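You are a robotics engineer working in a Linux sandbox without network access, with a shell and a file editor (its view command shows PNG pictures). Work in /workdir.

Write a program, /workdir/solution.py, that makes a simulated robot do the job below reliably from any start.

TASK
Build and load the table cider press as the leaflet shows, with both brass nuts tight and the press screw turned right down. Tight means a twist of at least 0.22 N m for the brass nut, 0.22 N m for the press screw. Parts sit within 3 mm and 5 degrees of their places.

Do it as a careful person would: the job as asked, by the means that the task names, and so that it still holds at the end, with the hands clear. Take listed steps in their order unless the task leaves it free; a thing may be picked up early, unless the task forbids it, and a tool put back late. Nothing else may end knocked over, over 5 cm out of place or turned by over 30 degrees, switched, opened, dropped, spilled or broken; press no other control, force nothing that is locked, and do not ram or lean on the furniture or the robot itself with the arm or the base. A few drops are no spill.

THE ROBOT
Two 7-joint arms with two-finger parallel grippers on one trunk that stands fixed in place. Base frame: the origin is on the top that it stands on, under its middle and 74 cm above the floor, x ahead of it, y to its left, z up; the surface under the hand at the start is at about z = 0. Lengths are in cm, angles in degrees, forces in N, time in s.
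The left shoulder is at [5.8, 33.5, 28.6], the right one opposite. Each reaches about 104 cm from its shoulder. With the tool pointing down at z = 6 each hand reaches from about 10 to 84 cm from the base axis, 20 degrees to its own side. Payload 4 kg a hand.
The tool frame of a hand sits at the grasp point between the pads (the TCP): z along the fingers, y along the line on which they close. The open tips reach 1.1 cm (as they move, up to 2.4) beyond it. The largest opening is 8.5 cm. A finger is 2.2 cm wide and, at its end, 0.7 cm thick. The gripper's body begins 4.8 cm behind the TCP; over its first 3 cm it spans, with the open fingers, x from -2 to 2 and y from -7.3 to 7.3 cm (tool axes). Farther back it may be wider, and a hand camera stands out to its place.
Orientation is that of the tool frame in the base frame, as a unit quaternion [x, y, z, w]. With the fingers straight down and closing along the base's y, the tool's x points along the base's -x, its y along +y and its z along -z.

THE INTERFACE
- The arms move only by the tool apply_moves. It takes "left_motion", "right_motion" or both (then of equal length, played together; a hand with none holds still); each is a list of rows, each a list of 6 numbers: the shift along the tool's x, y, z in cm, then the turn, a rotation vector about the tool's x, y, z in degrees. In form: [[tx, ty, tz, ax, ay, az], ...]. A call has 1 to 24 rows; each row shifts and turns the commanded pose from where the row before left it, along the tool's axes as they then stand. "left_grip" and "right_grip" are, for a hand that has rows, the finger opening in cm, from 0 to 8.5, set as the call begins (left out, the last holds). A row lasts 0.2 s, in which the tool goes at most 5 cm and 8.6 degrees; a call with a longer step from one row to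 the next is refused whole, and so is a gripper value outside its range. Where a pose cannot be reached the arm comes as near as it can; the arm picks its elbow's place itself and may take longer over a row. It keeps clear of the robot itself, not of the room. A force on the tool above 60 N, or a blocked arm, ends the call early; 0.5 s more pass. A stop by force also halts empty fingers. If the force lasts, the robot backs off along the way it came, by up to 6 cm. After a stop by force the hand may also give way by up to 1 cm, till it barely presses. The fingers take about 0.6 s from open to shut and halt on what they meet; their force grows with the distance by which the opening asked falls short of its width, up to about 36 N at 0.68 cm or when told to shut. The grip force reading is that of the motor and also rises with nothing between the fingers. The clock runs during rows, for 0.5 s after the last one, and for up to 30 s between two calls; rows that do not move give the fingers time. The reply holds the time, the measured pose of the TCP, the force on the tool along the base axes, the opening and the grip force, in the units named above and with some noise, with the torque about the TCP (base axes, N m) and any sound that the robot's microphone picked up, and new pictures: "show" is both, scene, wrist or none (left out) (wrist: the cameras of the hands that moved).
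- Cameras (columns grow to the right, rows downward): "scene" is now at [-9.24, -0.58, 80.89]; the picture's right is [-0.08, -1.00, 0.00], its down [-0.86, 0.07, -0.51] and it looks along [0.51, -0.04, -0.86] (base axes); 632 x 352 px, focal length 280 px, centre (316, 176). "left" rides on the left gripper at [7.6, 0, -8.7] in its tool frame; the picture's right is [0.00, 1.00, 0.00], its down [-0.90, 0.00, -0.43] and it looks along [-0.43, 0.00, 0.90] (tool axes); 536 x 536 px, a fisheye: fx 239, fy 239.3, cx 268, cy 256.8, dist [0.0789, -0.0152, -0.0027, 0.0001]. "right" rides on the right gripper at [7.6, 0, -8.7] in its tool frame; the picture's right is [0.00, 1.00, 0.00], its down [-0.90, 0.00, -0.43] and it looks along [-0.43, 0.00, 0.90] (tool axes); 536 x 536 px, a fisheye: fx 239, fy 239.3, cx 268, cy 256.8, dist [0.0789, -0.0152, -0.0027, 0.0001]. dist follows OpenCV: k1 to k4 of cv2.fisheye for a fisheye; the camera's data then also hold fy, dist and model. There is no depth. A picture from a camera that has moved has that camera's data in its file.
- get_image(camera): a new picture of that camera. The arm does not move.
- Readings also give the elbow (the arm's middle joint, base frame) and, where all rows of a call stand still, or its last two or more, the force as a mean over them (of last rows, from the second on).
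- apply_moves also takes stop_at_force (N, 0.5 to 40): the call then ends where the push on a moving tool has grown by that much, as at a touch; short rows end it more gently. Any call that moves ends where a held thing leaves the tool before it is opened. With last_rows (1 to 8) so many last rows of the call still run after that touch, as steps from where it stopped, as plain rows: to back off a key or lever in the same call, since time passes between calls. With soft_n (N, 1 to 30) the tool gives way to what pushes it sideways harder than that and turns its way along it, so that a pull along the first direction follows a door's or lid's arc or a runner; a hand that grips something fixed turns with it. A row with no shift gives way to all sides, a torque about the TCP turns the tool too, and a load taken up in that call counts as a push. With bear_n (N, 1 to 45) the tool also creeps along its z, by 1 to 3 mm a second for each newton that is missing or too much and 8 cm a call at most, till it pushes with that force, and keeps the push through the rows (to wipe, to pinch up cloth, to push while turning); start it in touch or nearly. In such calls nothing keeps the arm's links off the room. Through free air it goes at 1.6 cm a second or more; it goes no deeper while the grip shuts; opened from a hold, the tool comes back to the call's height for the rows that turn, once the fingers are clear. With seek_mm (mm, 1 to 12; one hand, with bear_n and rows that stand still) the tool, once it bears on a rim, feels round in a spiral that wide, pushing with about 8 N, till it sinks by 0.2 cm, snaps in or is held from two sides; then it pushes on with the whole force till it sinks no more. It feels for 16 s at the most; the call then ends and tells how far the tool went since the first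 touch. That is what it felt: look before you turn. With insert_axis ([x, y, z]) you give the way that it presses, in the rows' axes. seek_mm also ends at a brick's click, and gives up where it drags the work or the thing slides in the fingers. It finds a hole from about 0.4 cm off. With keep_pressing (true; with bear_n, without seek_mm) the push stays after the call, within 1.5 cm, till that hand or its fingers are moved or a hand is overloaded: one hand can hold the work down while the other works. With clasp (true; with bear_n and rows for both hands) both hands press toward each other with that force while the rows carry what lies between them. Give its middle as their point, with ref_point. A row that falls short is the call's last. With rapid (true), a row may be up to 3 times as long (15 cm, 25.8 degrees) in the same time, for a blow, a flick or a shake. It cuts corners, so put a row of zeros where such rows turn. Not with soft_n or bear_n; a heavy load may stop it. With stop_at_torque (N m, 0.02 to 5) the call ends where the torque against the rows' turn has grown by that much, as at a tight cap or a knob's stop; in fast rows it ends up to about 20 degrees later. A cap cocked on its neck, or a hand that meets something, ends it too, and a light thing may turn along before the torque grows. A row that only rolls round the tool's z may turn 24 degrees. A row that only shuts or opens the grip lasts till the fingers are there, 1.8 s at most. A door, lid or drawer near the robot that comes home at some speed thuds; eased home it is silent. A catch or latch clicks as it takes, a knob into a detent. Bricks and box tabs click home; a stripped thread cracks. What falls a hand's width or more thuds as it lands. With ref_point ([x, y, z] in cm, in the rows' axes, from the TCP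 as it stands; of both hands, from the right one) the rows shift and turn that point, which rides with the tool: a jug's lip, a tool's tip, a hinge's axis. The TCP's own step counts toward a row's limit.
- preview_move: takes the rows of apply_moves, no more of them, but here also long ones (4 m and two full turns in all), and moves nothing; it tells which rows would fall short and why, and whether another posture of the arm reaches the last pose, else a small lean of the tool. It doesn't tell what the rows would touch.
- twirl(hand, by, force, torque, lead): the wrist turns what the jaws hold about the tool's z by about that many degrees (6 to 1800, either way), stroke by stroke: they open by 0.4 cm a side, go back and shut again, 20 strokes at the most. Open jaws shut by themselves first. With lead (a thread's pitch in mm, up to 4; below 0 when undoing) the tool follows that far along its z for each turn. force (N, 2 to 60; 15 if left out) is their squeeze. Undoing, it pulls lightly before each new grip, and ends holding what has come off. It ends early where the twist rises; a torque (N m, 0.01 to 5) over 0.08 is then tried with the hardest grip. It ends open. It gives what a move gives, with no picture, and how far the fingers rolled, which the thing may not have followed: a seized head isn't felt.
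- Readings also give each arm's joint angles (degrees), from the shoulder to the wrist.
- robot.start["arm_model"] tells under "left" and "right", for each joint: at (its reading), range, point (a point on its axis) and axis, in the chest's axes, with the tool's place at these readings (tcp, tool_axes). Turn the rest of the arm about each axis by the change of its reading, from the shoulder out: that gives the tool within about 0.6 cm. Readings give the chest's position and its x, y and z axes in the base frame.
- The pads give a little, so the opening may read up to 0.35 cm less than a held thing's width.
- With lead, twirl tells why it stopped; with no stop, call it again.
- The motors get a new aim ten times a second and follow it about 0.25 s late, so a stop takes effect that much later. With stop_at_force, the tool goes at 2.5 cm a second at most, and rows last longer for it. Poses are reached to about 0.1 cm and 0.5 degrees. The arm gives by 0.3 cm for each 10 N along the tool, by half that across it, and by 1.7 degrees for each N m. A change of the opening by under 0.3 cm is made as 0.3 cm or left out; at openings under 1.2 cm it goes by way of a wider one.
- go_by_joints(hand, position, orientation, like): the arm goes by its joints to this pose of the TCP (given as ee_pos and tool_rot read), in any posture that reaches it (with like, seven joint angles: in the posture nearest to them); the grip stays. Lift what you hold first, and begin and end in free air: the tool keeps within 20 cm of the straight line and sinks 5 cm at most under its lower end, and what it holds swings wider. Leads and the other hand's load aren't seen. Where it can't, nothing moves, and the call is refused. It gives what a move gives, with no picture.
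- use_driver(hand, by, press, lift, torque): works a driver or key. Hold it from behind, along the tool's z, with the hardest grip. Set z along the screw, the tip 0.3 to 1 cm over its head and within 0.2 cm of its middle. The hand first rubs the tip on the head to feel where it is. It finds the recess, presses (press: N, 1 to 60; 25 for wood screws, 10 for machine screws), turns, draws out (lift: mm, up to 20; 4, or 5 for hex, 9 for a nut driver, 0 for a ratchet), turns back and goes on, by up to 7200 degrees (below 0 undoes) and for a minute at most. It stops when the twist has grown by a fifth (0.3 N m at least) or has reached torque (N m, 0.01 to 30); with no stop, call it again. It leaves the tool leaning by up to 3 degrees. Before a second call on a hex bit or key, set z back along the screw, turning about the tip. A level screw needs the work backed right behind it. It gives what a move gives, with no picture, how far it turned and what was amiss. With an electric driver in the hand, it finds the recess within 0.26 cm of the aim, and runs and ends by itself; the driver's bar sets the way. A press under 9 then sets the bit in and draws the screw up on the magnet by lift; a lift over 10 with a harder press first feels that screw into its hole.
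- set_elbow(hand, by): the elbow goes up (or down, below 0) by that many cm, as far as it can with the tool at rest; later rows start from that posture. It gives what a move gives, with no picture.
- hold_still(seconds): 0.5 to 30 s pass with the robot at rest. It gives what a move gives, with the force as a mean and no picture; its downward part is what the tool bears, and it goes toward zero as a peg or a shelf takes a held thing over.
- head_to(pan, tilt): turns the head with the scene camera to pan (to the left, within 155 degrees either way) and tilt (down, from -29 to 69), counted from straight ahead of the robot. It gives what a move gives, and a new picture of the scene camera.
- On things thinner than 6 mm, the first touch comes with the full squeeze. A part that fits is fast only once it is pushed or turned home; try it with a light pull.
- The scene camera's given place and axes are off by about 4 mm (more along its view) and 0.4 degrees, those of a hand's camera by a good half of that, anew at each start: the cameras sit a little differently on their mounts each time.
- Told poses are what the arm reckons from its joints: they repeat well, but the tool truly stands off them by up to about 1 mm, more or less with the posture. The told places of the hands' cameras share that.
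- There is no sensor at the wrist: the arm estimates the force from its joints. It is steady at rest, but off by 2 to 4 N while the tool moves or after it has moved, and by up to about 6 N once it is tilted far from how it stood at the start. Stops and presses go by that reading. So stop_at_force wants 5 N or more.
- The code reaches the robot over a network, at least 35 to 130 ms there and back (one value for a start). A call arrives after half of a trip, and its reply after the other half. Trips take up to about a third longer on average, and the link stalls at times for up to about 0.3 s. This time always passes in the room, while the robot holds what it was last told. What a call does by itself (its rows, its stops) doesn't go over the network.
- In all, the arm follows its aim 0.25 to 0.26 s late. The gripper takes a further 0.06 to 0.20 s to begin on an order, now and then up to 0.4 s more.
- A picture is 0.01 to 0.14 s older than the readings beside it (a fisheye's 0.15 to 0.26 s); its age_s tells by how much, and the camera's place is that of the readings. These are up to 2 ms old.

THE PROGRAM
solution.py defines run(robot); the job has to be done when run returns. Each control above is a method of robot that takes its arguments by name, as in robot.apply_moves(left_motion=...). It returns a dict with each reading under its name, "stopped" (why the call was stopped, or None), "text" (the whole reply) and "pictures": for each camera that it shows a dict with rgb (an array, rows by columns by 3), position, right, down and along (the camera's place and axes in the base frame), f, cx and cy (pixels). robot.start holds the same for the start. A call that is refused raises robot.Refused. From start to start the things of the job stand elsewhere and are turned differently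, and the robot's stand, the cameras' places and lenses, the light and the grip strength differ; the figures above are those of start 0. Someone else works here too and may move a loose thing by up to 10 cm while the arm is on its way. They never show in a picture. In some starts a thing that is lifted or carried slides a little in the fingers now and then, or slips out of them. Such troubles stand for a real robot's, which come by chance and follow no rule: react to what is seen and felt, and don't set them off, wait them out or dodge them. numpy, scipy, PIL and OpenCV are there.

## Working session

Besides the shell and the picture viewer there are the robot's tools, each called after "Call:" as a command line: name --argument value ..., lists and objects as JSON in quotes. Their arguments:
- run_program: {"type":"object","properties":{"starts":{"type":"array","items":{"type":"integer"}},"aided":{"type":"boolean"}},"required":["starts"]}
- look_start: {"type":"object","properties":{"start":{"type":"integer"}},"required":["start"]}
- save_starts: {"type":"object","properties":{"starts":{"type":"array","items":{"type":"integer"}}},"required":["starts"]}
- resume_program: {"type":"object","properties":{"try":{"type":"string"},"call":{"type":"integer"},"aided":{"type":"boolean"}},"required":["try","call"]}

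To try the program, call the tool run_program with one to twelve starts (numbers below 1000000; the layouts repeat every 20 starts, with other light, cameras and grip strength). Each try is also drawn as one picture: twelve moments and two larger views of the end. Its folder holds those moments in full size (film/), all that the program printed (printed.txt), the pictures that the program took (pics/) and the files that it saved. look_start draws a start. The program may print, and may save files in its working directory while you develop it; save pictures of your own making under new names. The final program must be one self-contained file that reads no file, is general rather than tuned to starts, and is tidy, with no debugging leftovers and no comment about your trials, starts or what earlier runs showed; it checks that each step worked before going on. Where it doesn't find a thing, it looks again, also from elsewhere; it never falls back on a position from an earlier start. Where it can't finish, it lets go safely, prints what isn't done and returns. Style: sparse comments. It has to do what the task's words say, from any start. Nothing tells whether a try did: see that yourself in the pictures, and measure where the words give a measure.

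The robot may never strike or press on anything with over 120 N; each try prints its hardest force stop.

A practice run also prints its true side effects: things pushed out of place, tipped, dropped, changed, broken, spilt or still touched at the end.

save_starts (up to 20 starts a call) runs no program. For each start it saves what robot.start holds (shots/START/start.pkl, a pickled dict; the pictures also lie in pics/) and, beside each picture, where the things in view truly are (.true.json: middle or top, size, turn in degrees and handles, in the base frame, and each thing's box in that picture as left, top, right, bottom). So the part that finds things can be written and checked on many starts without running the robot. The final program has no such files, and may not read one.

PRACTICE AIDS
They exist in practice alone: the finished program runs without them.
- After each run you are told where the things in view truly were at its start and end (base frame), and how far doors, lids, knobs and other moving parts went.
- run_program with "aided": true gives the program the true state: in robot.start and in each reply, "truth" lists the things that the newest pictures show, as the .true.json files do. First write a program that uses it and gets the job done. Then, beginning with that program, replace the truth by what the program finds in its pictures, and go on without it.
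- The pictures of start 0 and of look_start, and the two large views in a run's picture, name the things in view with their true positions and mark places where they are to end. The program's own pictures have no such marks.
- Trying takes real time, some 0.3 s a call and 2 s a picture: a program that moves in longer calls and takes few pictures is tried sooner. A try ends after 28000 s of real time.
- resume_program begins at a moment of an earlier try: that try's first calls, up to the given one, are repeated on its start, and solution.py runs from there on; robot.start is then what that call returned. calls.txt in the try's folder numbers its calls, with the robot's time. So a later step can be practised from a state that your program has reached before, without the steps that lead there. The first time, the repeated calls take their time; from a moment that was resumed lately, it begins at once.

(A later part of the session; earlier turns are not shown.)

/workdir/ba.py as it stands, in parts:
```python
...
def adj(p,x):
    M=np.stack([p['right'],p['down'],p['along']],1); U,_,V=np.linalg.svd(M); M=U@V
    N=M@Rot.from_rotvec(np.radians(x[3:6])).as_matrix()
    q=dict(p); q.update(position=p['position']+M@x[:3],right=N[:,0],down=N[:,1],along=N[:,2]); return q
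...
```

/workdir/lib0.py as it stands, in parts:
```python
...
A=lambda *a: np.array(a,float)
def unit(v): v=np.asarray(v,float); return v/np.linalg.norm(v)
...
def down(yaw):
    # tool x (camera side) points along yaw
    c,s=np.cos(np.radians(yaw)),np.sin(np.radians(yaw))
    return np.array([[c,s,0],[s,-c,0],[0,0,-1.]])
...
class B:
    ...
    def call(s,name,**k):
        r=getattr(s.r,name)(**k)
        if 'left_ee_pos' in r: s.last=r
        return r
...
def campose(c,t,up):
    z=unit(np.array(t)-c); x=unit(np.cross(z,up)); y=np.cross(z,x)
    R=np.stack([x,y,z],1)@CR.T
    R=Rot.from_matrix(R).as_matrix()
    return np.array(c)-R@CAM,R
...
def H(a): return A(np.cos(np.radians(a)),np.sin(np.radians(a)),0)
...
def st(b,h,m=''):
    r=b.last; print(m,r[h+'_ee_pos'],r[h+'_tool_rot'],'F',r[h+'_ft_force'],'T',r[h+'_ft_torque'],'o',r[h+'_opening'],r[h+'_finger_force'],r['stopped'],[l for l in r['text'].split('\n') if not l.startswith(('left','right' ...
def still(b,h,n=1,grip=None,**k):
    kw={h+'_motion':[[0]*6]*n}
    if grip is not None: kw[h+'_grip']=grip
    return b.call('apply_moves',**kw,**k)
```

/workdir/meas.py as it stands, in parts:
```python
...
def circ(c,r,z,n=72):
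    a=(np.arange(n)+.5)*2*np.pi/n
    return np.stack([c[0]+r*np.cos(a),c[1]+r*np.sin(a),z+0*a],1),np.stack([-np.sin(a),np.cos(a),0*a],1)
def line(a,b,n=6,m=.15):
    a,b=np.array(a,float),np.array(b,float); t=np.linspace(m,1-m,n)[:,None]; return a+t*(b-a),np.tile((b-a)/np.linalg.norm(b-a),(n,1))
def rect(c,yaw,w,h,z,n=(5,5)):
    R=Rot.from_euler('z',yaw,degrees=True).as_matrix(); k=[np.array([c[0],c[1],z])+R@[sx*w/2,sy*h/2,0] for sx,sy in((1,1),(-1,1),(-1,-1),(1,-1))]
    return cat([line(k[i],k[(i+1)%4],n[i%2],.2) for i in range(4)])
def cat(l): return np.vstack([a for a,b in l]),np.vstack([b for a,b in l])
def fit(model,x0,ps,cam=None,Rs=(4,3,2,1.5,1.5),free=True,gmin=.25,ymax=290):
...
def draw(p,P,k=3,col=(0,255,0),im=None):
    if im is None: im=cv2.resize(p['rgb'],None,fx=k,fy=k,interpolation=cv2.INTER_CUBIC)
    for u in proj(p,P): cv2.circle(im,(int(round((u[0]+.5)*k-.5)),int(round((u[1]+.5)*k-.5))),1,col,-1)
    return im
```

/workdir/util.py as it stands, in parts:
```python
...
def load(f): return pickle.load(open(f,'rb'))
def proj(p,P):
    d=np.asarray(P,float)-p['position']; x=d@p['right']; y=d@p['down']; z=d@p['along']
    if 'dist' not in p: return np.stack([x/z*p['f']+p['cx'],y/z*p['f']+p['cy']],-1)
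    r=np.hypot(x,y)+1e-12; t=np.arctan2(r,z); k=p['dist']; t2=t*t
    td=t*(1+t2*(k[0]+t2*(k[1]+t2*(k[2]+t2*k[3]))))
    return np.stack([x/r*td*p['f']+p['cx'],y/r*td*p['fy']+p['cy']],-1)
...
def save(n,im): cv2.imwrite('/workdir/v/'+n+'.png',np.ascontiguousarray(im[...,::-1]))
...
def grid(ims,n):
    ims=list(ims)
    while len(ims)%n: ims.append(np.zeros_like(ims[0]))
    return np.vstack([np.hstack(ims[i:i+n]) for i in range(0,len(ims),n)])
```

```bash
cd /workdir; head -32 runs/005*/printed.txt | cut -c1-200; python3 - <<'E'
from util import *
L=lambda n: load(f'runs/005_start0/{n}.pkl')[0]
save('m0',grid([L(n)['rgb'][:400] for n in ('g1','g2','g4','g5','g7','g8')],3))
E
```

```text
left go [40. 35. 35.] err [-0.05 -0.02  0.04] 0.2 [-53.5, 8.9, -57.4, 93.1, 7.4, 81.9, 175.2] [-1.2, 0.6, 0.7] 8.51 1.6
right go [ 52.42 -32.44  26.  ] err [-0.   -0.04 -0.01] 0.1 [-16.0, 25.6, -25.1, 85.0, 11.3, 71.8, 124.5] [-1.5, 0.1, -0.8] 4.03 3.3
right go [ 52.42 -32.44  10.  ] err [-0.02  0.03  0.  ] 0.2 [-13.5, 37.2, -21.6, 99.2, 17.8, 47.0, 118.6] [-0.5, -0.5, 1.0] 4.03 4.7
arr [52.4, -32.41, 10.0] [0.383, 0.924, -0.001, 0.001] F [-0.5, -0.5, 1.0] T [0.05, -0.13, 0.04] o 4.03 0.0 None []
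zero [52.36, -32.43, 10.04] [0.383, 0.924, 0.0, 0.001] F [-0.4, 1.2, -0.3] T [-0.18, -0.08, 0.05] o 4.03 0.1 None []
zero [52.36, -32.43, 10.04] [0.383, 0.924, 0.0, 0.001] F [-0.3, 1.1, -0.2] T [-0.15, -0.08, 0.03] o 4.03 0.1 None []
+x.03 [52.36, -32.43, 10.04] [0.383, 0.924, 0.0, 0.001] F [-0.2, 1.1, -0.3] T [-0.17, -0.07, 0.04] o 4.03 0.1 None []
+x.03 [52.36, -32.43, 10.04] [0.383, 0.924, 0.0, 0.001] F [-0.2, 1.1, 0.1] T [-0.16, -0.06, 0.04] o 4.03 0.1 None []
+x.03 [52.27, -32.32, 10.04] [0.383, 0.924, 0.0, 0.001] F [-0.2, -0.1, 0.6] T [0.03, -0.08, 0.03] o 4.03 0.0 None []
+x.03 [52.27, -32.33, 10.04] [0.383, 0.924, 0.0, 0.001] F [-0.4, -0.1, 0.7] T [0.04, -0.13, 0.04] o 4.03 0.1 None []
-x.03 [52.27, -32.33, 10.04] [0.383, 0.924, 0.0, 0.001] F [-0.3, 0.0, 0.6] T [0.02, -0.1, 0.05] o 4.03 0.0 None []
-x.03 [52.27, -32.33, 10.04] [0.383, 0.924, 0.0, 0.001] F [-0.4, -0.3, 0.5] T [0.06, -0.14, 0.04] o 4.03 0.0 None []
-x.03 [52.37, -32.45, 10.05] [0.383, 0.924, 0.0, 0.001] F [0.8, 0.6, 1.7] T [-0.1, 0.11, 0.01] o 4.03 0.0 None []
-x.03 [52.36, -32.44, 10.04] [0.383, 0.924, 0.0, 0.001] F [0.6, 0.7, 1.6] T [-0.13, 0.09, 0.01] o 4.03 0.0 None []
right go [ 52.42 -32.44  10.  ] err [-0.05 -0.    0.05] 0.1 [-13.6, 37.1, -21.6, 99.3, 17.8, 46.9, 118.6] [0.6, 0.7, 1.6] 4.03 13.3
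right go [ 52.42 -32.44  10.  ] err [ 0.04 -0.02 -0.09] 0.5 [-13.5, 37.6, -21.6, 98.6, 17.7, 47.7, 118.8] [-0.6, -1.8, 0.5] 4.03 14.1
right go [ 52.42 -32.44  10.  ] err [0.08 0.07 0.06] 0.3 [-13.4, 37.1, -21.6, 99.1, 17.8, 47.1, 118.5] [1.5, -1.9, 0.4] 4.03 14.8
right go [ 52.42 -32.44   4.74] err [-0.01 -0.01 -0.06] 0.4 [-12.5, 42.5, -19.7, 101.6, 20.4, 39.4, 116.8] [-0.1, -1.6, -0.6] 4.03 16.1
grip [52.37, -32.47, 4.74] [0.382, 0.924, 0.003, -0.001] F [-0.1, -0.8, 0.9] T [0.35, 0.23, -0.1] o 2.39 35.7 None []
right go [ 52.42 -32.44  28.  ] err [-0.04  0.09  0.02] 0.4 [-15.9, 25.0, -25.6, 82.2, 11.1, 75.6, 124.6] [1.3, -1.5, -4.5] 2.39 19.1
lift [52.39, -32.37, 28.0] [0.382, 0.924, -0.001, 0.0] F [0.9, -0.2, -3.9] T [-0.12, 0.32, -0.09] o 2.39 36.0 None []
right go [ 37.92 -12.94  28.  ] err [ 0.07 -0.03  0.  ] 0.3 [4.8, 14.1, -33.7, 98.1, 8.1, 70.1, 94.7] [-0.6, -0.2, -5.0] 2.39 22.4
right go [ 37.92 -12.94  10.  ] err [-0.03 -0.08 -0.01] 0.1 [12.3, 29.7, -26.8, 116.0, 20.9, 38.8, 82.4] [-0.1, -1.5, -1.8] 2.39 24.1
right go [ 37.92 -12.94  10.  ] err [-0.01  0.02 -0.04] 0.1 [12.5, 29.8, -26.7, 115.9, 20.9, 38.9, 82.3] [-0.1, -2.1, -2.7] 2.39 24.8
STOP stopped in row 12 (right hand): the force on the tool changed by as much as was asked; the commanded pose now lies on the row's line, as far along as the tool got
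right go [ 37.92 -12.94   6.  ] err [-0.01  0.01  1.75] 0.1 [13.9, 32.4, -24.9, 117.1, 23.1, 35.2, 80.4] [1.1, -1.6, 0.7] 2.39 27.8
down [37.91, -12.93, 7.75] [0.384, 0.924, 0.0, 0.0] F [1.1, -1.6, 0.7] T [0.19, 0.38, 0.16] o 2.39 35.5 stopped in row 12 (right hand): the force on the tool changed by as much as was asked; the comma
open [37.97, -12.92, 7.73] [0.384, 0.924, 0.0, 0.0] F [0.5, -0.6, 1.7] T [0.28, -0.04, 0.08] o 3.17 0.0 None []
right go [ 37.92 -12.94  14.  ] err [-0.06  0.01 -0.01] 0.1 [9.6, 25.4, -30.2, 113.2, 17.6, 45.7, 85.3] [2.2, -0.4, 0.0] 3.17 30.1
right go [42.78 -8.08 12.  ] err [ 0.09 -0.02 -0.11] 0.1 [2.0, 42.3, -51.2, 101.3, 39.2, 56.1, 156.1] [0.4, -0.8, 0.0] 8.51 33.1
right go [42.78 -8.08  7.  ] err [-0.05  0.   -0.02] 0.1 [5.0, 46.1, -46.1, 104.0, 43.2, 49.5, 152.7] [-0.3, -0.5, 0.3] 0.0 35.9
STOP stopped in row 6 (right hand): the force on the tool changed by as much as was asked; the commanded pose now lies on the row's line, as far along as the tool got
```

View /workdir/v/m0.png

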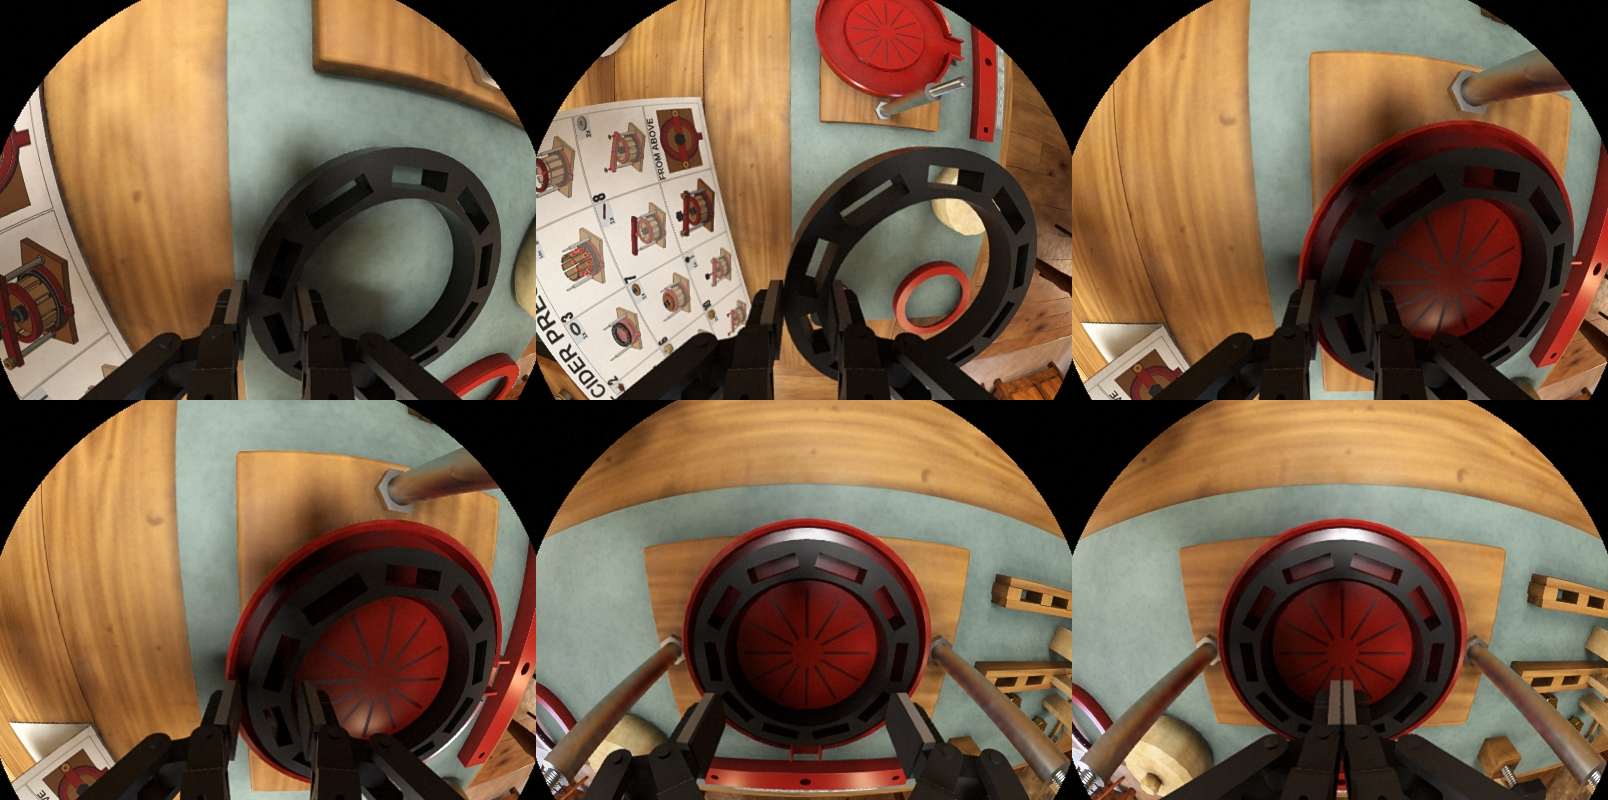

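```bash
cd /workdir; cat > lib1.py <<'E'
class B(B):
    def __init__(s,robot):
        s.r=robot; s.last=robot.start; s.cmd={h:s.meas(h) for h in ('left','right')}
    def meas(s,h): return np.array(s.last[h+'_ee_pos']),Rot.from_quat(s.last[h+'_tool_rot']).as_matrix()
    def pose(s,h): return s.cmd[h]
    def sync(s,h): s.cmd[h]=s.meas(h)
    def go(s,h,p,R=None,grip=None,step=4,ang=8,quiet=True,**k):
        p=np.array(p,float); p0,R0=s.cmd[h]
        if R is None: R=R0
        rows=s.rows(h,p,R,step,ang)
        for i in range(0,len(rows),24):
            kw={h+'_motion':rows[i:i+24]}
            if grip is not None: kw[h+'_grip']=grip
            r=s.call('apply_moves',**kw,**k)
            if r['stopped']: break
        q,Q=s.meas(h); s.cmd[h]=p,R
        if r['stopped']: d=unit(p-p0+1e-9); s.cmd[h]=p0+d*(d@(q-p0)),R
        bad=np.linalg.norm(q-s.cmd[h][0])>.4 or np.degrees(Rot.from_matrix(Q.T@R).magnitude())>1.5
        if bad: s.sync(h)
        if bad or not quiet: print(h,'BAD' if bad else 'go',p.round(2),'err',(q-p).round(2),np.degrees(Rot.from_matrix(Q@R.T).as_rotvec()).round(1),r[h+'_joint angles'] if bad else '',r[h+'_ft_force'],r[h+'_opening'],r['time'],(r['stopped'] or '')[:40])
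        return r
    def jump(s,h,p,R,**k):
        ok=super().jump(h,p,R,**k)
        if ok: s.cmd[h]=np.array(p,float),R
        return ok
    def look(s,h,name=None):
        r=s.call('get_image',camera=h); p=r['pictures'][h]
        if name: pickle.dump((p,s.last['text'],s.meas(h) if h!='scene' else None,r.get('truth')),open(name+'.pkl','wb'))
        return p
    def turn(s,h,p,y0,y1,**k):
        p0=s.cmd[h][0]; n=int(abs(y1-y0)//150)+1
        for i in range(1,n+1): s.go(h,p0+(p-p0)*i/n,down(y0+(y1-y0)*i/n),**k)
E
cat > x4.py <<'E'
def run(robot):
    b=B(robot); C=A(42.78,-8.08,0); h='left'
    S=A(42.3,23.6,0); zg=11.2-2+2.45
    b.go(h,S+18*Z,down(195),grip=2.6); b.look(h,'s0')
    b.go(h,S+zg*Z,step=1.5,quiet=False); b.look(h,'s1')
    still(b,h,1,0); st(b,h,'grip'); b.look(h,'s2')
    p,R=b.meas(h); foot=R.T@(S+1.2*Z-p); print('foot',foot)
    b.go(h,S+32*Z); b.look(h,'s3')
    T=C+6.65*H(243); R=down(153)
    b.go(h,T+32*Z,R)
    z0=zg+5.8-1.2
    def e(m):
        p,Q=b.meas(h); f=p+Q@foot-T; print(m,'foot rad %.2f tan %.2f z %.2f'%(f@H(243),f@H(153),f[2]),b.last[h+'_ft_force'],b.last[h+'_ft_torque'],(b.last['stopped'] or '')[:30],b.last['time'])
    b.go(h,T+(z0+3)*Z); e('up3'); b.look(h,'s4')
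    for dz in (2,1.5,1,.6,.3): b.go(h,T+(z0+dz)*Z,step=.5); e('dz')
    b.look(h,'s5')
    for k,(dr,dt) in enumerate([(0,0),(.1,0),(-.1,0),(0,.1),(0,-.1),(.2,0),(-.2,0),(0,.2),(0,-.2)]):
        Q=T+dr*H(243)+dt*H(153)
        b.go(h,Q+(z0+.9)*Z,step=1); b.go(h,Q+(z0+.3)*Z,step=.3); e(f'{dr} {dt} pre')
        b.go(h,Q+(z0-1.5)*Z,step=.3,stop_at_force=6); e('   in')
        if k==0: b.look(h,'s6')
        b.go(h,Q+(z0+.9)*Z,step=1)
    b.go(h,T+.25*H(243)+.2*H(153)+(z0+.2)*Z,step=1); e('pre seek')
    r=still(b,h,2,bear_n=8,seek_mm=5); st(b,h,'seek'); e('seek'); b.sync(h); b.look(h,'s7')
    still(b,h,1,2.); b.look(h,'s8')
    b.go(h,b.cmd[h][0]+12*Z); b.look(h,'s9')
E
cat lib0.py lib1.py x4.py > solution.py; tail -1 runs/005_start0/calls.txt
```

```text
45 50.1 s apply_moves
```

Call:
resume_program --try "runs/005_start0" --call 45

```text
start 0: the program ran to its end; ended at 116 s after 61 calls; force stops 0; side effects: none; picture: runs/006_start0/film.png
truly, at the start (base frame, cm): slotted foot ring middle [57.3, -27.6, 2.3], turned 135.0 degrees; press stave middle [20.4, 33.6, 6.2], turned -55.0 degrees; press stave middle [8.8, 23.4, 6.2], turned 12.0 degrees; press stave middle [23.3, 16.3, 6.2], turned -135.0 degrees; press stave middle [13.1, 19.7, 6.2], turned 0.0 degrees; press stave middle [18.7, 15.3, 6.2], turned -129.0 degrees; press stave middle [42.3, 23.6, 6.2], turned -75.0 degrees; press stave middle [28.7, 35.9, 6.2], turned 158.0 degrees; press stave middle [23.9, 22.1, 6.2], turned -118.0 degrees; press stave middle [20.7, 12.4, 6.2], turned 124.0 degrees; press stave middle [12.4, 9.8, 6.2], turned -86.0 degrees; top hoop middle [82.3, -27.8, 2.2], turned -129.0 degrees; apple pulp bag middle [68.5, -13.3, 5.2], turned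 135.0 degrees; pressing plate middle [68.0, -43.7, 3.2], turned 86.0 degrees; cross beam middle [54.8, 3.9, 2.2], turned 135.0 degrees; washer middle [25.1, 33.6, 2.2], turned 135.0 degrees
truly, at the end (base frame, cm): slotted foot ring middle [42.8, -8.0, 4.7], turned 135.0 degrees; press stave middle [20.4, 33.6, 6.2], turned -55.0 degrees; press stave middle [8.8, 23.4, 6.2], turned 12.0 degrees; press stave middle [23.3, 16.3, 6.2], turned -135.0 degrees; press stave middle [13.1, 19.7, 6.2], turned 0.0 degrees; press stave middle [18.7, 15.3, 6.2], turned -129.0 degrees; press stave middle [39.8, -13.9, 8.6], turned -117.0 degrees; press stave middle [28.7, 35.9, 6.2], turned 158.0 degrees; press stave middle [23.9, 22.1, 6.2], turned -118.0 degrees; press stave middle [20.7, 12.4, 6.2], turned 124.0 degrees; press stave middle [12.4, 9.8, 6.2], turned -86.0 degrees; top hoop middle [82.3, -27.8, 2.2], turned -129.0 degrees; apple pulp bag middle [68.5, -13.3, 5.2], turned 135.0 degrees; pressing plate middle [68.0, -43.7, 3.2], turned 86.0 degrees; cross beam middle [54.8, 3.9, 2.2], turned 135.0 degrees; washer middle [25.1, 33.6, 2.2], turned 135.0 degrees
2 tan -0.14 z 6.91 [-1.9, 1.0, 0.7] [-0.05, -0.22, 0.02]  63.2
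dz foot rad -0.01 tan -0.08 z 6.48 [-1.7, 0.4, 1.6] [-0.1, -0.41, 0.07]  64.0
dz foot rad -0.03 tan -0.05 z 6.16 [-1.3, 0.1, 1.9] [0.02, -0.23, 0.08]  64.7
0 0 pre foot rad -0.05 tan -0.05 z 6.15 [-0.7, 1.7, 1.6] [-0.16, -0.12, 0.04]  66.5
   in foot rad -0.05 tan -0.06 z 4.34 [-0.3, 0.0, 1.4] [0.15, -0.04, 0.1]  68.5
0.1 0 pre foot rad 0.08 tan -0.03 z 6.16 [-0.3, 0.0, 0.6] [0.05, -0.09, -0.06]  71.4
   in foot rad 0.01 tan -0.12 z 5.65 [-0.6, 1.2, 2.1] [0.01, -0.07, 0.01] stopped in row 5 (left hand):  73.0
-0.1 0 pre foot rad -0.12 tan -0.09 z 6.07 [-0.2, 0.1, 0.5] [-0.02, -0.09, -0.15]  75.7
   in foot rad -0.12 tan -0.02 z 4.24 [-2.1, -0.1, 0.8] [0.03, -0.38, 0.01]  77.6
0 0.1 pre foot rad 0.02 tan 0.03 z 6.09 [-1.6, 0.9, 1.0] [-0.05, -0.29, 0.17]  80.5
   in foot rad -0.01 tan 0.07 z 4.29 [-0.9, 0.6, 1.6] [-0.02, -0.19, -0.03]  82.4
0 -0.1 pre foot rad -0.04 tan -0.14 z 6.03 [-1.4, 0.3, 1.5] [-0.1, -0.22, -0.02]  85.2
   in foot rad 0.00 tan -0.11 z 5.70 [-1.6, 0.2, 1.7] [0.08, -0.16, -0.19] stopped in row 4 (left hand):  86.6
0.2 0 pre foot rad 0.18 tan -0.11 z 6.17 [-1.1, -0.1, 0.8] [-0.08, -0.02, 0.08]  89.3
   in foot rad 0.19 tan -0.11 z 5.79 [-1.6, -0.5, 2.1] [0.14, -0.13, 0.04] stopped in row 5 (left hand):  90.7
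-0.2 0 pre foot rad -0.18 tan -0.06 z 6.08 [-1.8, 0.0, -0.4] [0.01, -0.3, -0.08]  93.2
   in foot rad -0.16 tan -0.09 z 5.70 [-1.7, -0.6, 0.1] [0.05, -0.1, -0.11] stopped in row 5 (left hand):  94.7
0 0.2 pre foot rad -0.01 tan 0.12 z 6.06 [-0.9, 1.2, 0.5] [-0.18, -0.08, 0.06]  97.3
   in foot rad -0.04 tan 0.09 z 4.27 [-1.7, 0.0, 1.6] [-0.07, -0.22, 0.1]  99.3
0 -0.2 pre foot rad -0.00 tan -0.31 z 6.08 [-1.1, 1.3, 1.6] [-0.13, -0.05, 0.17]  102.1
   in foot rad -0.01 tan -0.28 z 5.74 [-2.2, 1.2, 3.1] [-0.2, -0.19, 0.01] stopped in row 4 (left hand):  103.5
pre seek foot rad 0.26 tan 0.13 z 6.09 [-2.3, -0.4, 1.4] [0.14, -0.22, -0.11]  105.0
seek [39.88, -13.8, 13.99] [0.232, 0.973, -0.002, -0.003] F [-1.1, -0.6, 3.4] T [0.17, -0.14, -0.11] o 0.88 36.0 stopped in row 2 (left hand): it sank and bears again, or is held from two sides; the commanded pose is now the measured one ['the left tool went since the first touch: [0.4, 0.43, -2.2]', 'stopped in row 2 (left hand): it sank and bears again, or is held from two sides; the commanded pose is now the measured one']
seek foot rad -0.25 tan 0.01 z 3.57 [-1.1, -0.6, 3.4] [0.17, -0.14, -0.11] stopped in row 2 (left hand):  113.0
```

```bash
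cd /workdir; head -24 runs/006*/printed.txt | cut -c1-200; python3 - <<'E'
from util import *
import glob
D=glob.glob('runs/006*')[0]
L=lambda n: load(f'{D}/{n}.pkl')[0]
save('m0',grid([cv2.resize(L(n)['rgb'][130:400,130:400],None,fx=2,fy=2,interpolation=cv2.INTER_CUBIC) for n in ('s0','s1','s2','s5','s7','s9')],3))
E
```

```text
left go [42.3  23.6  11.65] err [ 0.   -0.07 -0.06] [-0.   0.1 -0.2]  [-1.2, 0.6, 1.0] 2.65 53.8 
grip [42.31, 23.53, 11.62] [-0.13, 0.992, 0.0, -0.001] F [-1.1, 0.5, 1.4] T [-0.01, -0.13, 0.09] o 0.92 35.2 None []
foot [-0.02902804  0.06750641 10.41998082]
up3 foot rad 0.00 tan -0.08 z 8.84 [-1.7, 0.2, 0.1] [0.01, -0.22, 0.02]  60.7
dz foot rad -0.05 tan -0.09 z 7.83 [-1.3, 0.3, 1.2] [0.02, -0.21, 0.07]  61.7
dz foot rad -0.02 tan -0.12 z 7.37 [-2.0, 0.9, 0.8] [-0.11, -0.32, 0.04]  62.5
dz foot rad -0.02 tan -0.14 z 6.91 [-1.9, 1.0, 0.7] [-0.05, -0.22, 0.02]  63.2
dz foot rad -0.01 tan -0.08 z 6.48 [-1.7, 0.4, 1.6] [-0.1, -0.41, 0.07]  64.0
dz foot rad -0.03 tan -0.05 z 6.16 [-1.3, 0.1, 1.9] [0.02, -0.23, 0.08]  64.7
0 0 pre foot rad -0.05 tan -0.05 z 6.15 [-0.7, 1.7, 1.6] [-0.16, -0.12, 0.04]  66.5
   in foot rad -0.05 tan -0.06 z 4.34 [-0.3, 0.0, 1.4] [0.15, -0.04, 0.1]  68.5
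0.1 0 pre foot rad 0.08 tan -0.03 z 6.16 [-0.3, 0.0, 0.6] [0.05, -0.09, -0.06]  71.4
   in foot rad 0.01 tan -0.12 z 5.65 [-0.6, 1.2, 2.1] [0.01, -0.07, 0.01] stopped in row 5 (left hand):  73.0
-0.1 0 pre foot rad -0.12 tan -0.09 z 6.07 [-0.2, 0.1, 0.5] [-0.02, -0.09, -0.15]  75.7
   in foot rad -0.12 tan -0.02 z 4.24 [-2.1, -0.1, 0.8] [0.03, -0.38, 0.01]  77.6
0 0.1 pre foot rad 0.02 tan 0.03 z 6.09 [-1.6, 0.9, 1.0] [-0.05, -0.29, 0.17]  80.5
   in foot rad -0.01 tan 0.07 z 4.29 [-0.9, 0.6, 1.6] [-0.02, -0.19, -0.03]  82.4
0 -0.1 pre foot rad -0.04 tan -0.14 z 6.03 [-1.4, 0.3, 1.5] [-0.1, -0.22, -0.02]  85.2
   in foot rad 0.00 tan -0.11 z 5.70 [-1.6, 0.2, 1.7] [0.08, -0.16, -0.19] stopped in row 4 (left hand):  86.6
0.2 0 pre foot rad 0.18 tan -0.11 z 6.17 [-1.1, -0.1, 0.8] [-0.08, -0.02, 0.08]  89.3
   in foot rad 0.19 tan -0.11 z 5.79 [-1.6, -0.5, 2.1] [0.14, -0.13, 0.04] stopped in row 5 (left hand):  90.7
-0.2 0 pre foot rad -0.18 tan -0.06 z 6.08 [-1.8, 0.0, -0.4] [0.01, -0.3, -0.08]  93.2
   in foot rad -0.16 tan -0.09 z 5.70 [-1.7, -0.6, 0.1] [0.05, -0.1, -0.11] stopped in row 5 (left hand):  94.7
0 0.2 pre foot rad -0.01 tan 0.12 z 6.06 [-0.9, 1.2, 0.5] [-0.18, -0.08, 0.06]  97.3
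```

View /workdir/v/m0.png

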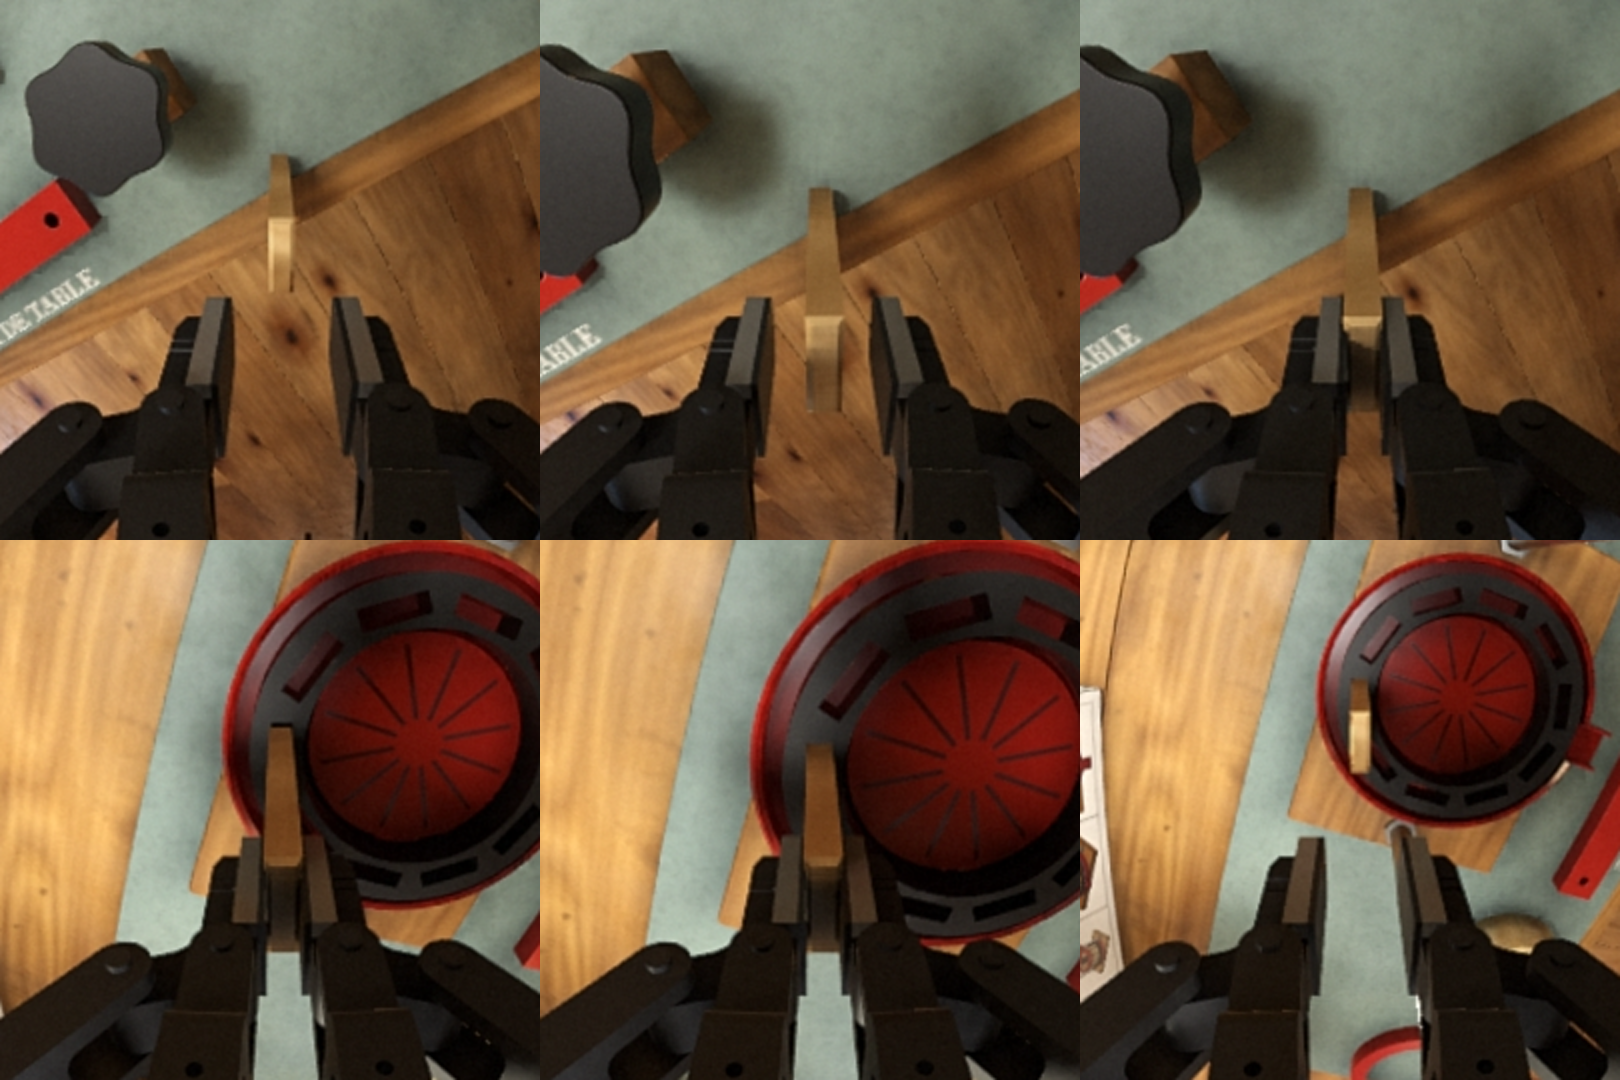

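```bash
cd /workdir; cat >> meas.py <<'E'
def cyl(c,r,z0,z1,q,topc=True,bot=True,side=True,n=24):
    v=q['position'][:2]-np.array(c[:2]); d=np.linalg.norm(v); a0=np.arctan2(v[1],v[0]); h=np.arccos(min(r/d,.999)); l=[]
    if topc: l.append(circ(c,r,z1,n))
    if bot:
        a=a0+np.linspace(-.9,.9,n//2)*h; l.append((np.stack([c[0]+r*np.cos(a),c[1]+r*np.sin(a),z0+0*a],1),np.stack([-np.sin(a),np.cos(a),0*a],1)))
    if side:
        for s in(-1,1):
            x,y=c[0]+r*np.cos(a0+s*h),c[1]+r*np.sin(a0+s*h); l.append(line([x,y,z0],[x,y,z1],8))
    return cat(l)
H2=lambda a:np.array([np.cos(np.radians(a)),np.sin(np.radians(a))])
E
cat > m2.py <<'E'
from meas import *
L=lambda n: load(f'runs/004_start0/{n}.pkl')[0]
L3=lambda n: load(f'runs/003_start0/{n}.pkl')[0]
d,cam=load('d.pkl')
ps=[L(f'r{i}') for i in [0,1,2,5,6,7,8,9]]
C=np.array([42.78,-8.08]); kw=dict(cam=cam,free=False,Rs=(4,3,2,1.5))
def posts(d,q): return cat([x for s in(1,-1) for x in (cyl(C+s*d['D']*H2(135),d['rp'],5,d['zs'],q,bot=False),cyl(C+s*d['D']*H2(135),d['rs'],d['zs']+1,d['zt'],q,bot=False,n=12))])
d1,_=fit(posts,dict(D=11,rp=.8,zs=16.8,rs=.45,zt=21.3),ps,**kw)
def tray(d,q): return cat([circ(C,d['to'],d['tz']),circ(C,d['ti'],d['tz'])])
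d2,_=fit(tray,dict(to=9.2,ti=8.8,tz=5.25),ps+[L('r10'),L('r11')],cam=cam,free=False,Rs=(2,1.5,1.5))
def beam(d,q):
    c=np.array([d['x'],d['y']]); return cat([rect(c,135,d['L'],d['W'],3.2,(12,4)),circ(c,d['r0'],3.2,12),circ(c+d['D']*H2(135),d['r1'],3.2,12),circ(c-d['D']*H2(135),d['r1'],3.2,12)])
d3,_=fit(beam,dict(x=54.8,y=3.9,L=25.4,W=3.4,D=11,r0=.55,r1=.5),ps,**kw)
pa=[L3(f'a{i}') for i in (1,2,3,4)]
def hoop(d,q): c=[d['x'],d['y']]; return cat([circ(c,d['ro'],3.2),circ(c,d['ri'],3.2)])
d4,_=fit(hoop,dict(x=82.3,y=-27.8,ro=7.9,ri=5.9),pa,**kw,ymax=330)
def plate(d,q): c=[d['x'],d['y']]; return cat([cyl(c,d['r'],1.2,d['z'],q,side=False,n=48),cyl(c,d['rb'],d['z'],5.1,q)])
d5,_=fit(plate,dict(x=68,y=-43.7,r=5.9,z=2.6,rb=1.9),pa+[L('r12'),L('r13')],**kw)
def bag(d,q): c=[d['x'],d['y']]; return cat([circ(c,d['r'],d['z']),cyl(c,d['rb'],d['z'],9.1,q)])
d6,_=fit(bag,dict(x=68.5,y=-13.3,r=5.3,z=6.8,rb=1),pa+ps,**kw)
def crop(p,m,d,X,w=70,k=5):
    q=adj(p,cam); u=proj(q,X); im=draw(q,m(d,q)[0],k); im=cv2.copyMakeBorder(im,400,400,400,400,0); x,y=(u*k).astype(int)+400; return cv2.resize(im[y-w*k//2:y+w*k//2,x-w*k//2:x+w*k//2],(400,400),interpolation=cv2.INTER_AREA)
save('m0',grid([crop(ps[3],posts,d1,[35,-.3,17],100),crop(ps[7],posts,d1,[50.6,-15.9,17],100),crop(ps[4],beam,d3,[54.8,3.9,3],160),crop(pa[2],hoop,d4,[82.3,-27.8,3],160),crop(pa[1],plate,d5,[68,-43.7,3],150),crop(L('r12'),plate,d5,[68,-43.7,3],150),crop(pa[3],bag,d6,[68.5,-13.3,6],150),crop(pa[2],bag,d6,[68.5,-13.3,6],150)],4))
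E
time python3 m2.py
```

```text
{'D': (11.11, 0.004), 'rp': (0.788, 0.004), 'zs': (16.537, 0.016), 'rs': (0.346, 0.003), 'zt': (21.084, 0.013)} cam [ 0.023  0.006  0.093 -0.059 -0.269 -0.1  ] med 0.406 675
{'to': (9.275, 0.005), 'ti': (8.824, 0.005), 'tz': (4.938, 0.012)} cam [ 0.087  0.005  0.093 -0.059 -0.269 -0.1  ] med 0.354 1201
{'x': (54.756, 0.008), 'y': (3.942, 0.008), 'L': (25.338, 0.035), 'W': (3.395, 0.016), 'D': (10.986, 0.014), 'r0': (0.566, 0.012), 'r1': (0.375, 0.009)} cam [ 0.087  0.006  0.093 -0.059 -0.269 -0.1  ] med 0.384 407
{'x': (82.212, 0.006), 'y': (-27.824, 0.006), 'ro': (7.789, 0.006), 'ri': (6.136, 0.007)} cam [ 0.087  0.005  0.093 -0.059 -0.269 -0.1  ] med 0.179 313
{'x': (67.866, 0.005), 'y': (-43.556, 0.006), 'r': (5.829, 0.006), 'z': (2.809, 0.015), 'rb': (2.035, 0.005)} cam [ 0.087  0.005  0.093 -0.059 -0.269 -0.1  ] med 0.378 505
{'x': (68.393, 0.006), 'y': (-13.246, 0.007), 'r': (5.341, 0.005), 'z': (6.375, 0.011), 'rb': (0.91, 0.007)} cam [ 0.087  0.006  0.093 -0.059 -0.269 -0.1  ] med 0.454 732
real	0m5.174s
user	0m5.491s
sys	0m0.232s
```

View /workdir/v/m0.png

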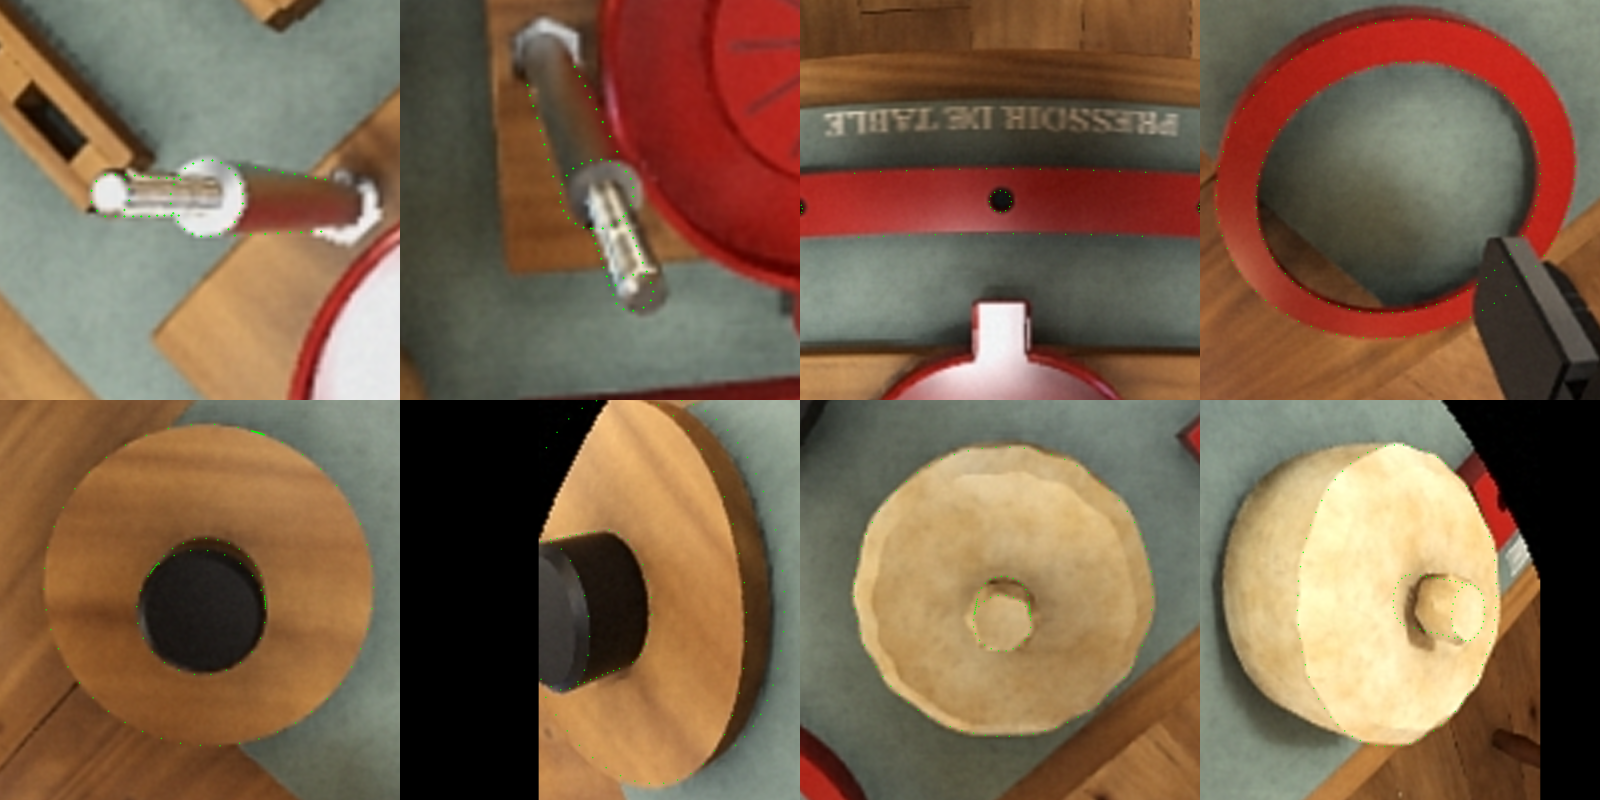

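```bash
cd /workdir; cat > x5.py <<'E'
import time
def run(robot):
    t0=time.time()
    b=B(robot); C=A(42.78,-8.08,0); h='right'
    p,R=campose(A(52,6,22),A(50,-22,36),A(0,0,1)); 
    b.go('left',A(52,14,34)); b.jump('left',p+A(0,4,3),R); b.go('left',p,R)
    c=A(82.28,-27.83,0); g=c+6.97*H(195)
    b.go(h,A(65,-30,20),down(105),grip=3.5); b.go(h,g+8*Z); b.look(h,'h0')
    b.go(h,g+(1.6+2.45)*Z,step=1.5,quiet=False); still(b,h,1,0); st(b,h,'hoop')
    b.go(h,g+10*Z); b.go(h,A(58,-28,25)); b.go(h,A(45,-20,38)); still(b,h,3); st(b,h,'lift'); b.look(h,'h1'); b.look('left','h2')
    b.go(h,A(46,-12,36)); b.look('left','h3');b.go(h,A(45,-24,38))
    b.go(h,A(58,-28,25)); b.go(h,g+10*Z); b.go(h,g+4.1*Z,step=1.5); still(b,h,1,3.5); b.go(h,g+14*Z)
    g=A(68.47,-13.29,0); b.go(h,g+16*Z,down(135),grip=4); b.look(h,'b0')
    b.go(h,g+(7.5+2.45)*Z,step=1.5,stop_at_force=6,quiet=False); still(b,h,1,0); st(b,h,'bag'); b.look(h,'b1')
    b.go(h,g+34*Z); still(b,h,3); st(b,h,'lift'); b.look('left','b2')
    b.go('left',p+A(0,14,6))
    b.go(h,C+34*Z); b.go(h,C+15*Z); b.go(h,C+11*Z,step=.3,stop_at_force=6,quiet=False); b.look(h,'b3'); still(b,h,1,3); b.go(h,C+30*Z)
    b.go('left',p)
    g=A(68.0,-43.7,0); b.go(h,g+30*Z); b.go(h,g+12*Z,grip=6); b.look(h,'p0')
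    b.go(h,g+(3.2+2.3)*Z,step=1.5,quiet=False); still(b,h,1,0); st(b,h,'plate')
    b.go(h,g+30*Z); b.go(h,A(50,-14,38)); still(b,h,3); st(b,h,'lift'); b.look('left','p1')
    b.go('left',p+A(0,16,6))
    b.go(h,C+34*Z); b.go(h,C+18*Z); b.go(h,C+11*Z,step=.3,stop_at_force=6,quiet=False); b.look(h,'p2'); b.look('left','p3'); still(b,h,1,5.5); b.go(h,C+30*Z)
    b.go(h,A(50,-38,34),down(180))
    print('real',time.time()-t0,b.last['time'])
    h='left'
    b.jump(h,A(52,10,34),down(135))
    g=A(54.8,3.9,0); b.go(h,g+12*Z,grip=5.5); b.look(h,'c0')
    b.go(h,g+(1.5+2.38)*Z,step=1.5,quiet=False); still(b,h,1,0); st(b,h,'beam'); b.look(h,'c1')
    b.go(h,g+30*Z); b.go(h,C+30*Z); z0=3.88-1.2+21.3
    b.go(h,C+(z0+1.5)*Z,quiet=False); b.go(h,C+(z0+.6)*Z,step=.3,quiet=False); b.look(h,'c2')
    b.go(h,C+(z0-5.5)*Z,step=.3,stop_at_force=6,quiet=False); b.look(h,'c3')
    if b.cmd[h][0][2]>z0-3:
        still(b,h,2,bear_n=8,seek_mm=4); st(b,h,'seek'); b.sync(h); b.look(h,'c4')
    print('real',time.time()-t0,b.last['time'])
E
cat lib0.py lib1.py x5.py > solution.py
```

```text
(no output)
```

Call:
resume_program --try "runs/005_start0" --call 45

```text
start 0: the program ran to its end; ended at 160 s after 69 calls; force stops 0; side effects: press beam is still touched; picture: runs/007_start0/film.png
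truly, at the start (base frame, cm): slotted foot ring middle [57.3, -27.6, 2.3], turned 135.0 degrees; press stave middle [20.4, 33.6, 6.2], turned -55.0 degrees; press stave middle [8.8, 23.4, 6.2], turned 12.0 degrees; press stave middle [23.3, 16.3, 6.2], turned -135.0 degrees; press stave middle [13.1, 19.7, 6.2], turned 0.0 degrees; press stave middle [18.7, 15.3, 6.2], turned -129.0 degrees; press stave middle [42.3, 23.6, 6.2], turned -75.0 degrees; press stave middle [28.7, 35.9, 6.2], turned 158.0 degrees; press stave middle [23.9, 22.1, 6.2], turned -118.0 degrees; press stave middle [20.7, 12.4, 6.2], turned 124.0 degrees; press stave middle [12.4, 9.8, 6.2], turned -86.0 degrees; top hoop middle [82.3, -27.8, 2.2], turned -129.0 degrees; apple pulp bag middle [68.5, -13.3, 5.2], turned 135.0 degrees; pressing plate middle [68.0, -43.7, 3.2], turned 86.0 degrees; cross beam middle [54.8, 3.9, 2.2], turned 135.0 degrees; washer middle [25.1, 33.6, 2.2], turned 135.0 degrees
truly, at the end (base frame, cm): slotted foot ring middle [42.8, -8.1, 4.7], turned 135.0 degrees; press stave middle [20.4, 33.6, 6.2], turned -55.0 degrees; press stave middle [8.8, 23.4, 6.2], turned 12.0 degrees; press stave middle [23.3, 16.3, 6.2], turned -135.0 degrees; press stave middle [13.1, 19.7, 6.2], turned 0.0 degrees; press stave middle [18.7, 15.3, 6.2], turned -129.0 degrees; press stave middle [42.3, 23.6, 6.2], turned -75.0 degrees; press stave middle [28.7, 35.9, 6.2], turned 158.0 degrees; press stave middle [23.9, 22.1, 6.2], turned -118.0 degrees; press stave middle [20.7, 12.4, 6.2], turned 124.0 degrees; press stave middle [12.4, 9.8, 6.2], turned -86.0 degrees; top hoop middle [82.3, -27.8, 2.2], turned -129.0 degrees; apple pulp bag middle [42.8, -7.9, 8.1],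 turned 135.0 degrees; pressing plate middle [43.1, -8.0, 12.1], turned 85.0 degrees; cross beam middle [42.7, -8.1, 17.8], turned 135.0 degrees; washer middle [25.1, 33.6, 2.2], turned 135.0 degrees
9.95] err [-0.01  0.08  0.06] [-0.1 -0.2  0.2]  [1.5, 0.4, 1.5] 4.0 88.5 
bag [68.43, -13.24, 10.0] [0.381, 0.925, 0.001, 0.002] F [-0.4, -1.7, 1.2] T [0.1, 0.1, 0.13] o 2.09 35.4 None ['the left forearm leant on something, up to 7 N', 'hardest press of base, trunk or arm so far: 80 N', 'stops so far: 1']
right BAD [ 68.47 -13.29  34.  ] err [-0.1   0.06 -2.7 ] [-0.1 -0.2  0.2] [17.1, 62.6, -40.3, 2.3, 39.7, 115.4, 116.5] [0.3, -1.1, -3.5] 2.09 91.6 
lift [68.38, -13.23, 31.35] [0.381, 0.925, 0.001, 0.002] F [0.4, -1.0, -3.3] T [0.26, -0.01, -0.09] o 2.09 35.8 None ['the left forearm leant on something, up to 7 N', 'hardest press of base, trunk or arm so far: 80 N', 'stops so far: 1']
right go [42.78 -8.08 11.  ] err [0.02 0.17 1.91] [ 0.1 -0.1  0. ]  [2.8, -3.6, -0.8] 2.09 101.3 stopped in row 10 (right hand): the forc
left BAD [51.19 -5.32 24.18] err [1.18 4.19 2.31] [-0.6 -1.3  1.7] [-18.9, 113.4, -77.0, 76.7, -44.0, 72.0, 155.6] [-2.8, 1.4, -0.1] 8.51 105.3 stopped in row 4 (left hand): the arm wa
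right go [ 68.  -43.7   5.5] err [0.09 0.06 0.06] [-0.3  0.1 -0. ]  [0.6, 0.0, 0.6] 6.05 111.3 
plate [68.13, -43.67, 5.72] [0.379, 0.925, -0.001, 0.002] F [0.4, -0.2, 2.1] T [0.09, 0.18, -0.04] o 4.12 34.8 None ['the left forearm leant on something, up to 7 N', 'hardest press of base, trunk or arm so far: 80 N', 'stops so far: 2']
lift [50.1, -13.83, 38.07] [0.381, 0.924, -0.001, 0.004] F [1.0, 0.4, -1.0] T [0.04, 0.15, -0.01] o 4.12 34.8 None ['the left forearm leant on something, up to 7 N', 'hardest press of base, trunk or arm so far: 80 N', 'stops so far: 2']
right go [42.78 -8.08 11.  ] err [0.23 0.17 3.67] [-0.  -0.1 -0. ]  [-0.2, 0.2, -0.7] 4.12 128.2 stopped in row 14 (right hand): the forc
real 148.1838457584381 134.2
left jump [52. 10. 34.] [51.98, 9.91, 34.07] [2.2, 36.6, -51.9, 61.1, -152.1, -93.9, -1.0] 144.0 None
left go [54.8   3.9   3.88] err [ 0.05 -0.05  0.05] [ 0.1  0.2 -0. ]  [-1.5, 0.9, 0.8] 5.53 147.6 
beam [54.87, 3.88, 3.92] [0.382, 0.924, 0.001, 0.0] F [-1.6, 0.9, 1.1] T [-0.1, -0.39, 0.04] o 3.4 36.1 None ['hardest press of base, trunk or arm so far: 80 N', 'stops so far: 2']
left go [42.78 -8.08 25.48] err [ 0.04  0.01 -0.01] [ 0.1 -0.   0.1]  [-1.7, 1.1, -2.8] 3.4 154.0 
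left go [42.78 -8.08 24.58] err [0.02 0.   0.02] [ 0.1 -0.   0.1]  [-1.0, 0.1, -1.8] 3.4 155.2 
left go [42.78 -8.08 18.48] err [ 0.05 -0.04  1.05] [ 0.1 -0.   0.1]  [-2.0, 1.6, 0.1] 3.4 159.8 stopped in row 20 (left hand): the force
real 184.73004484176636 159.8
```

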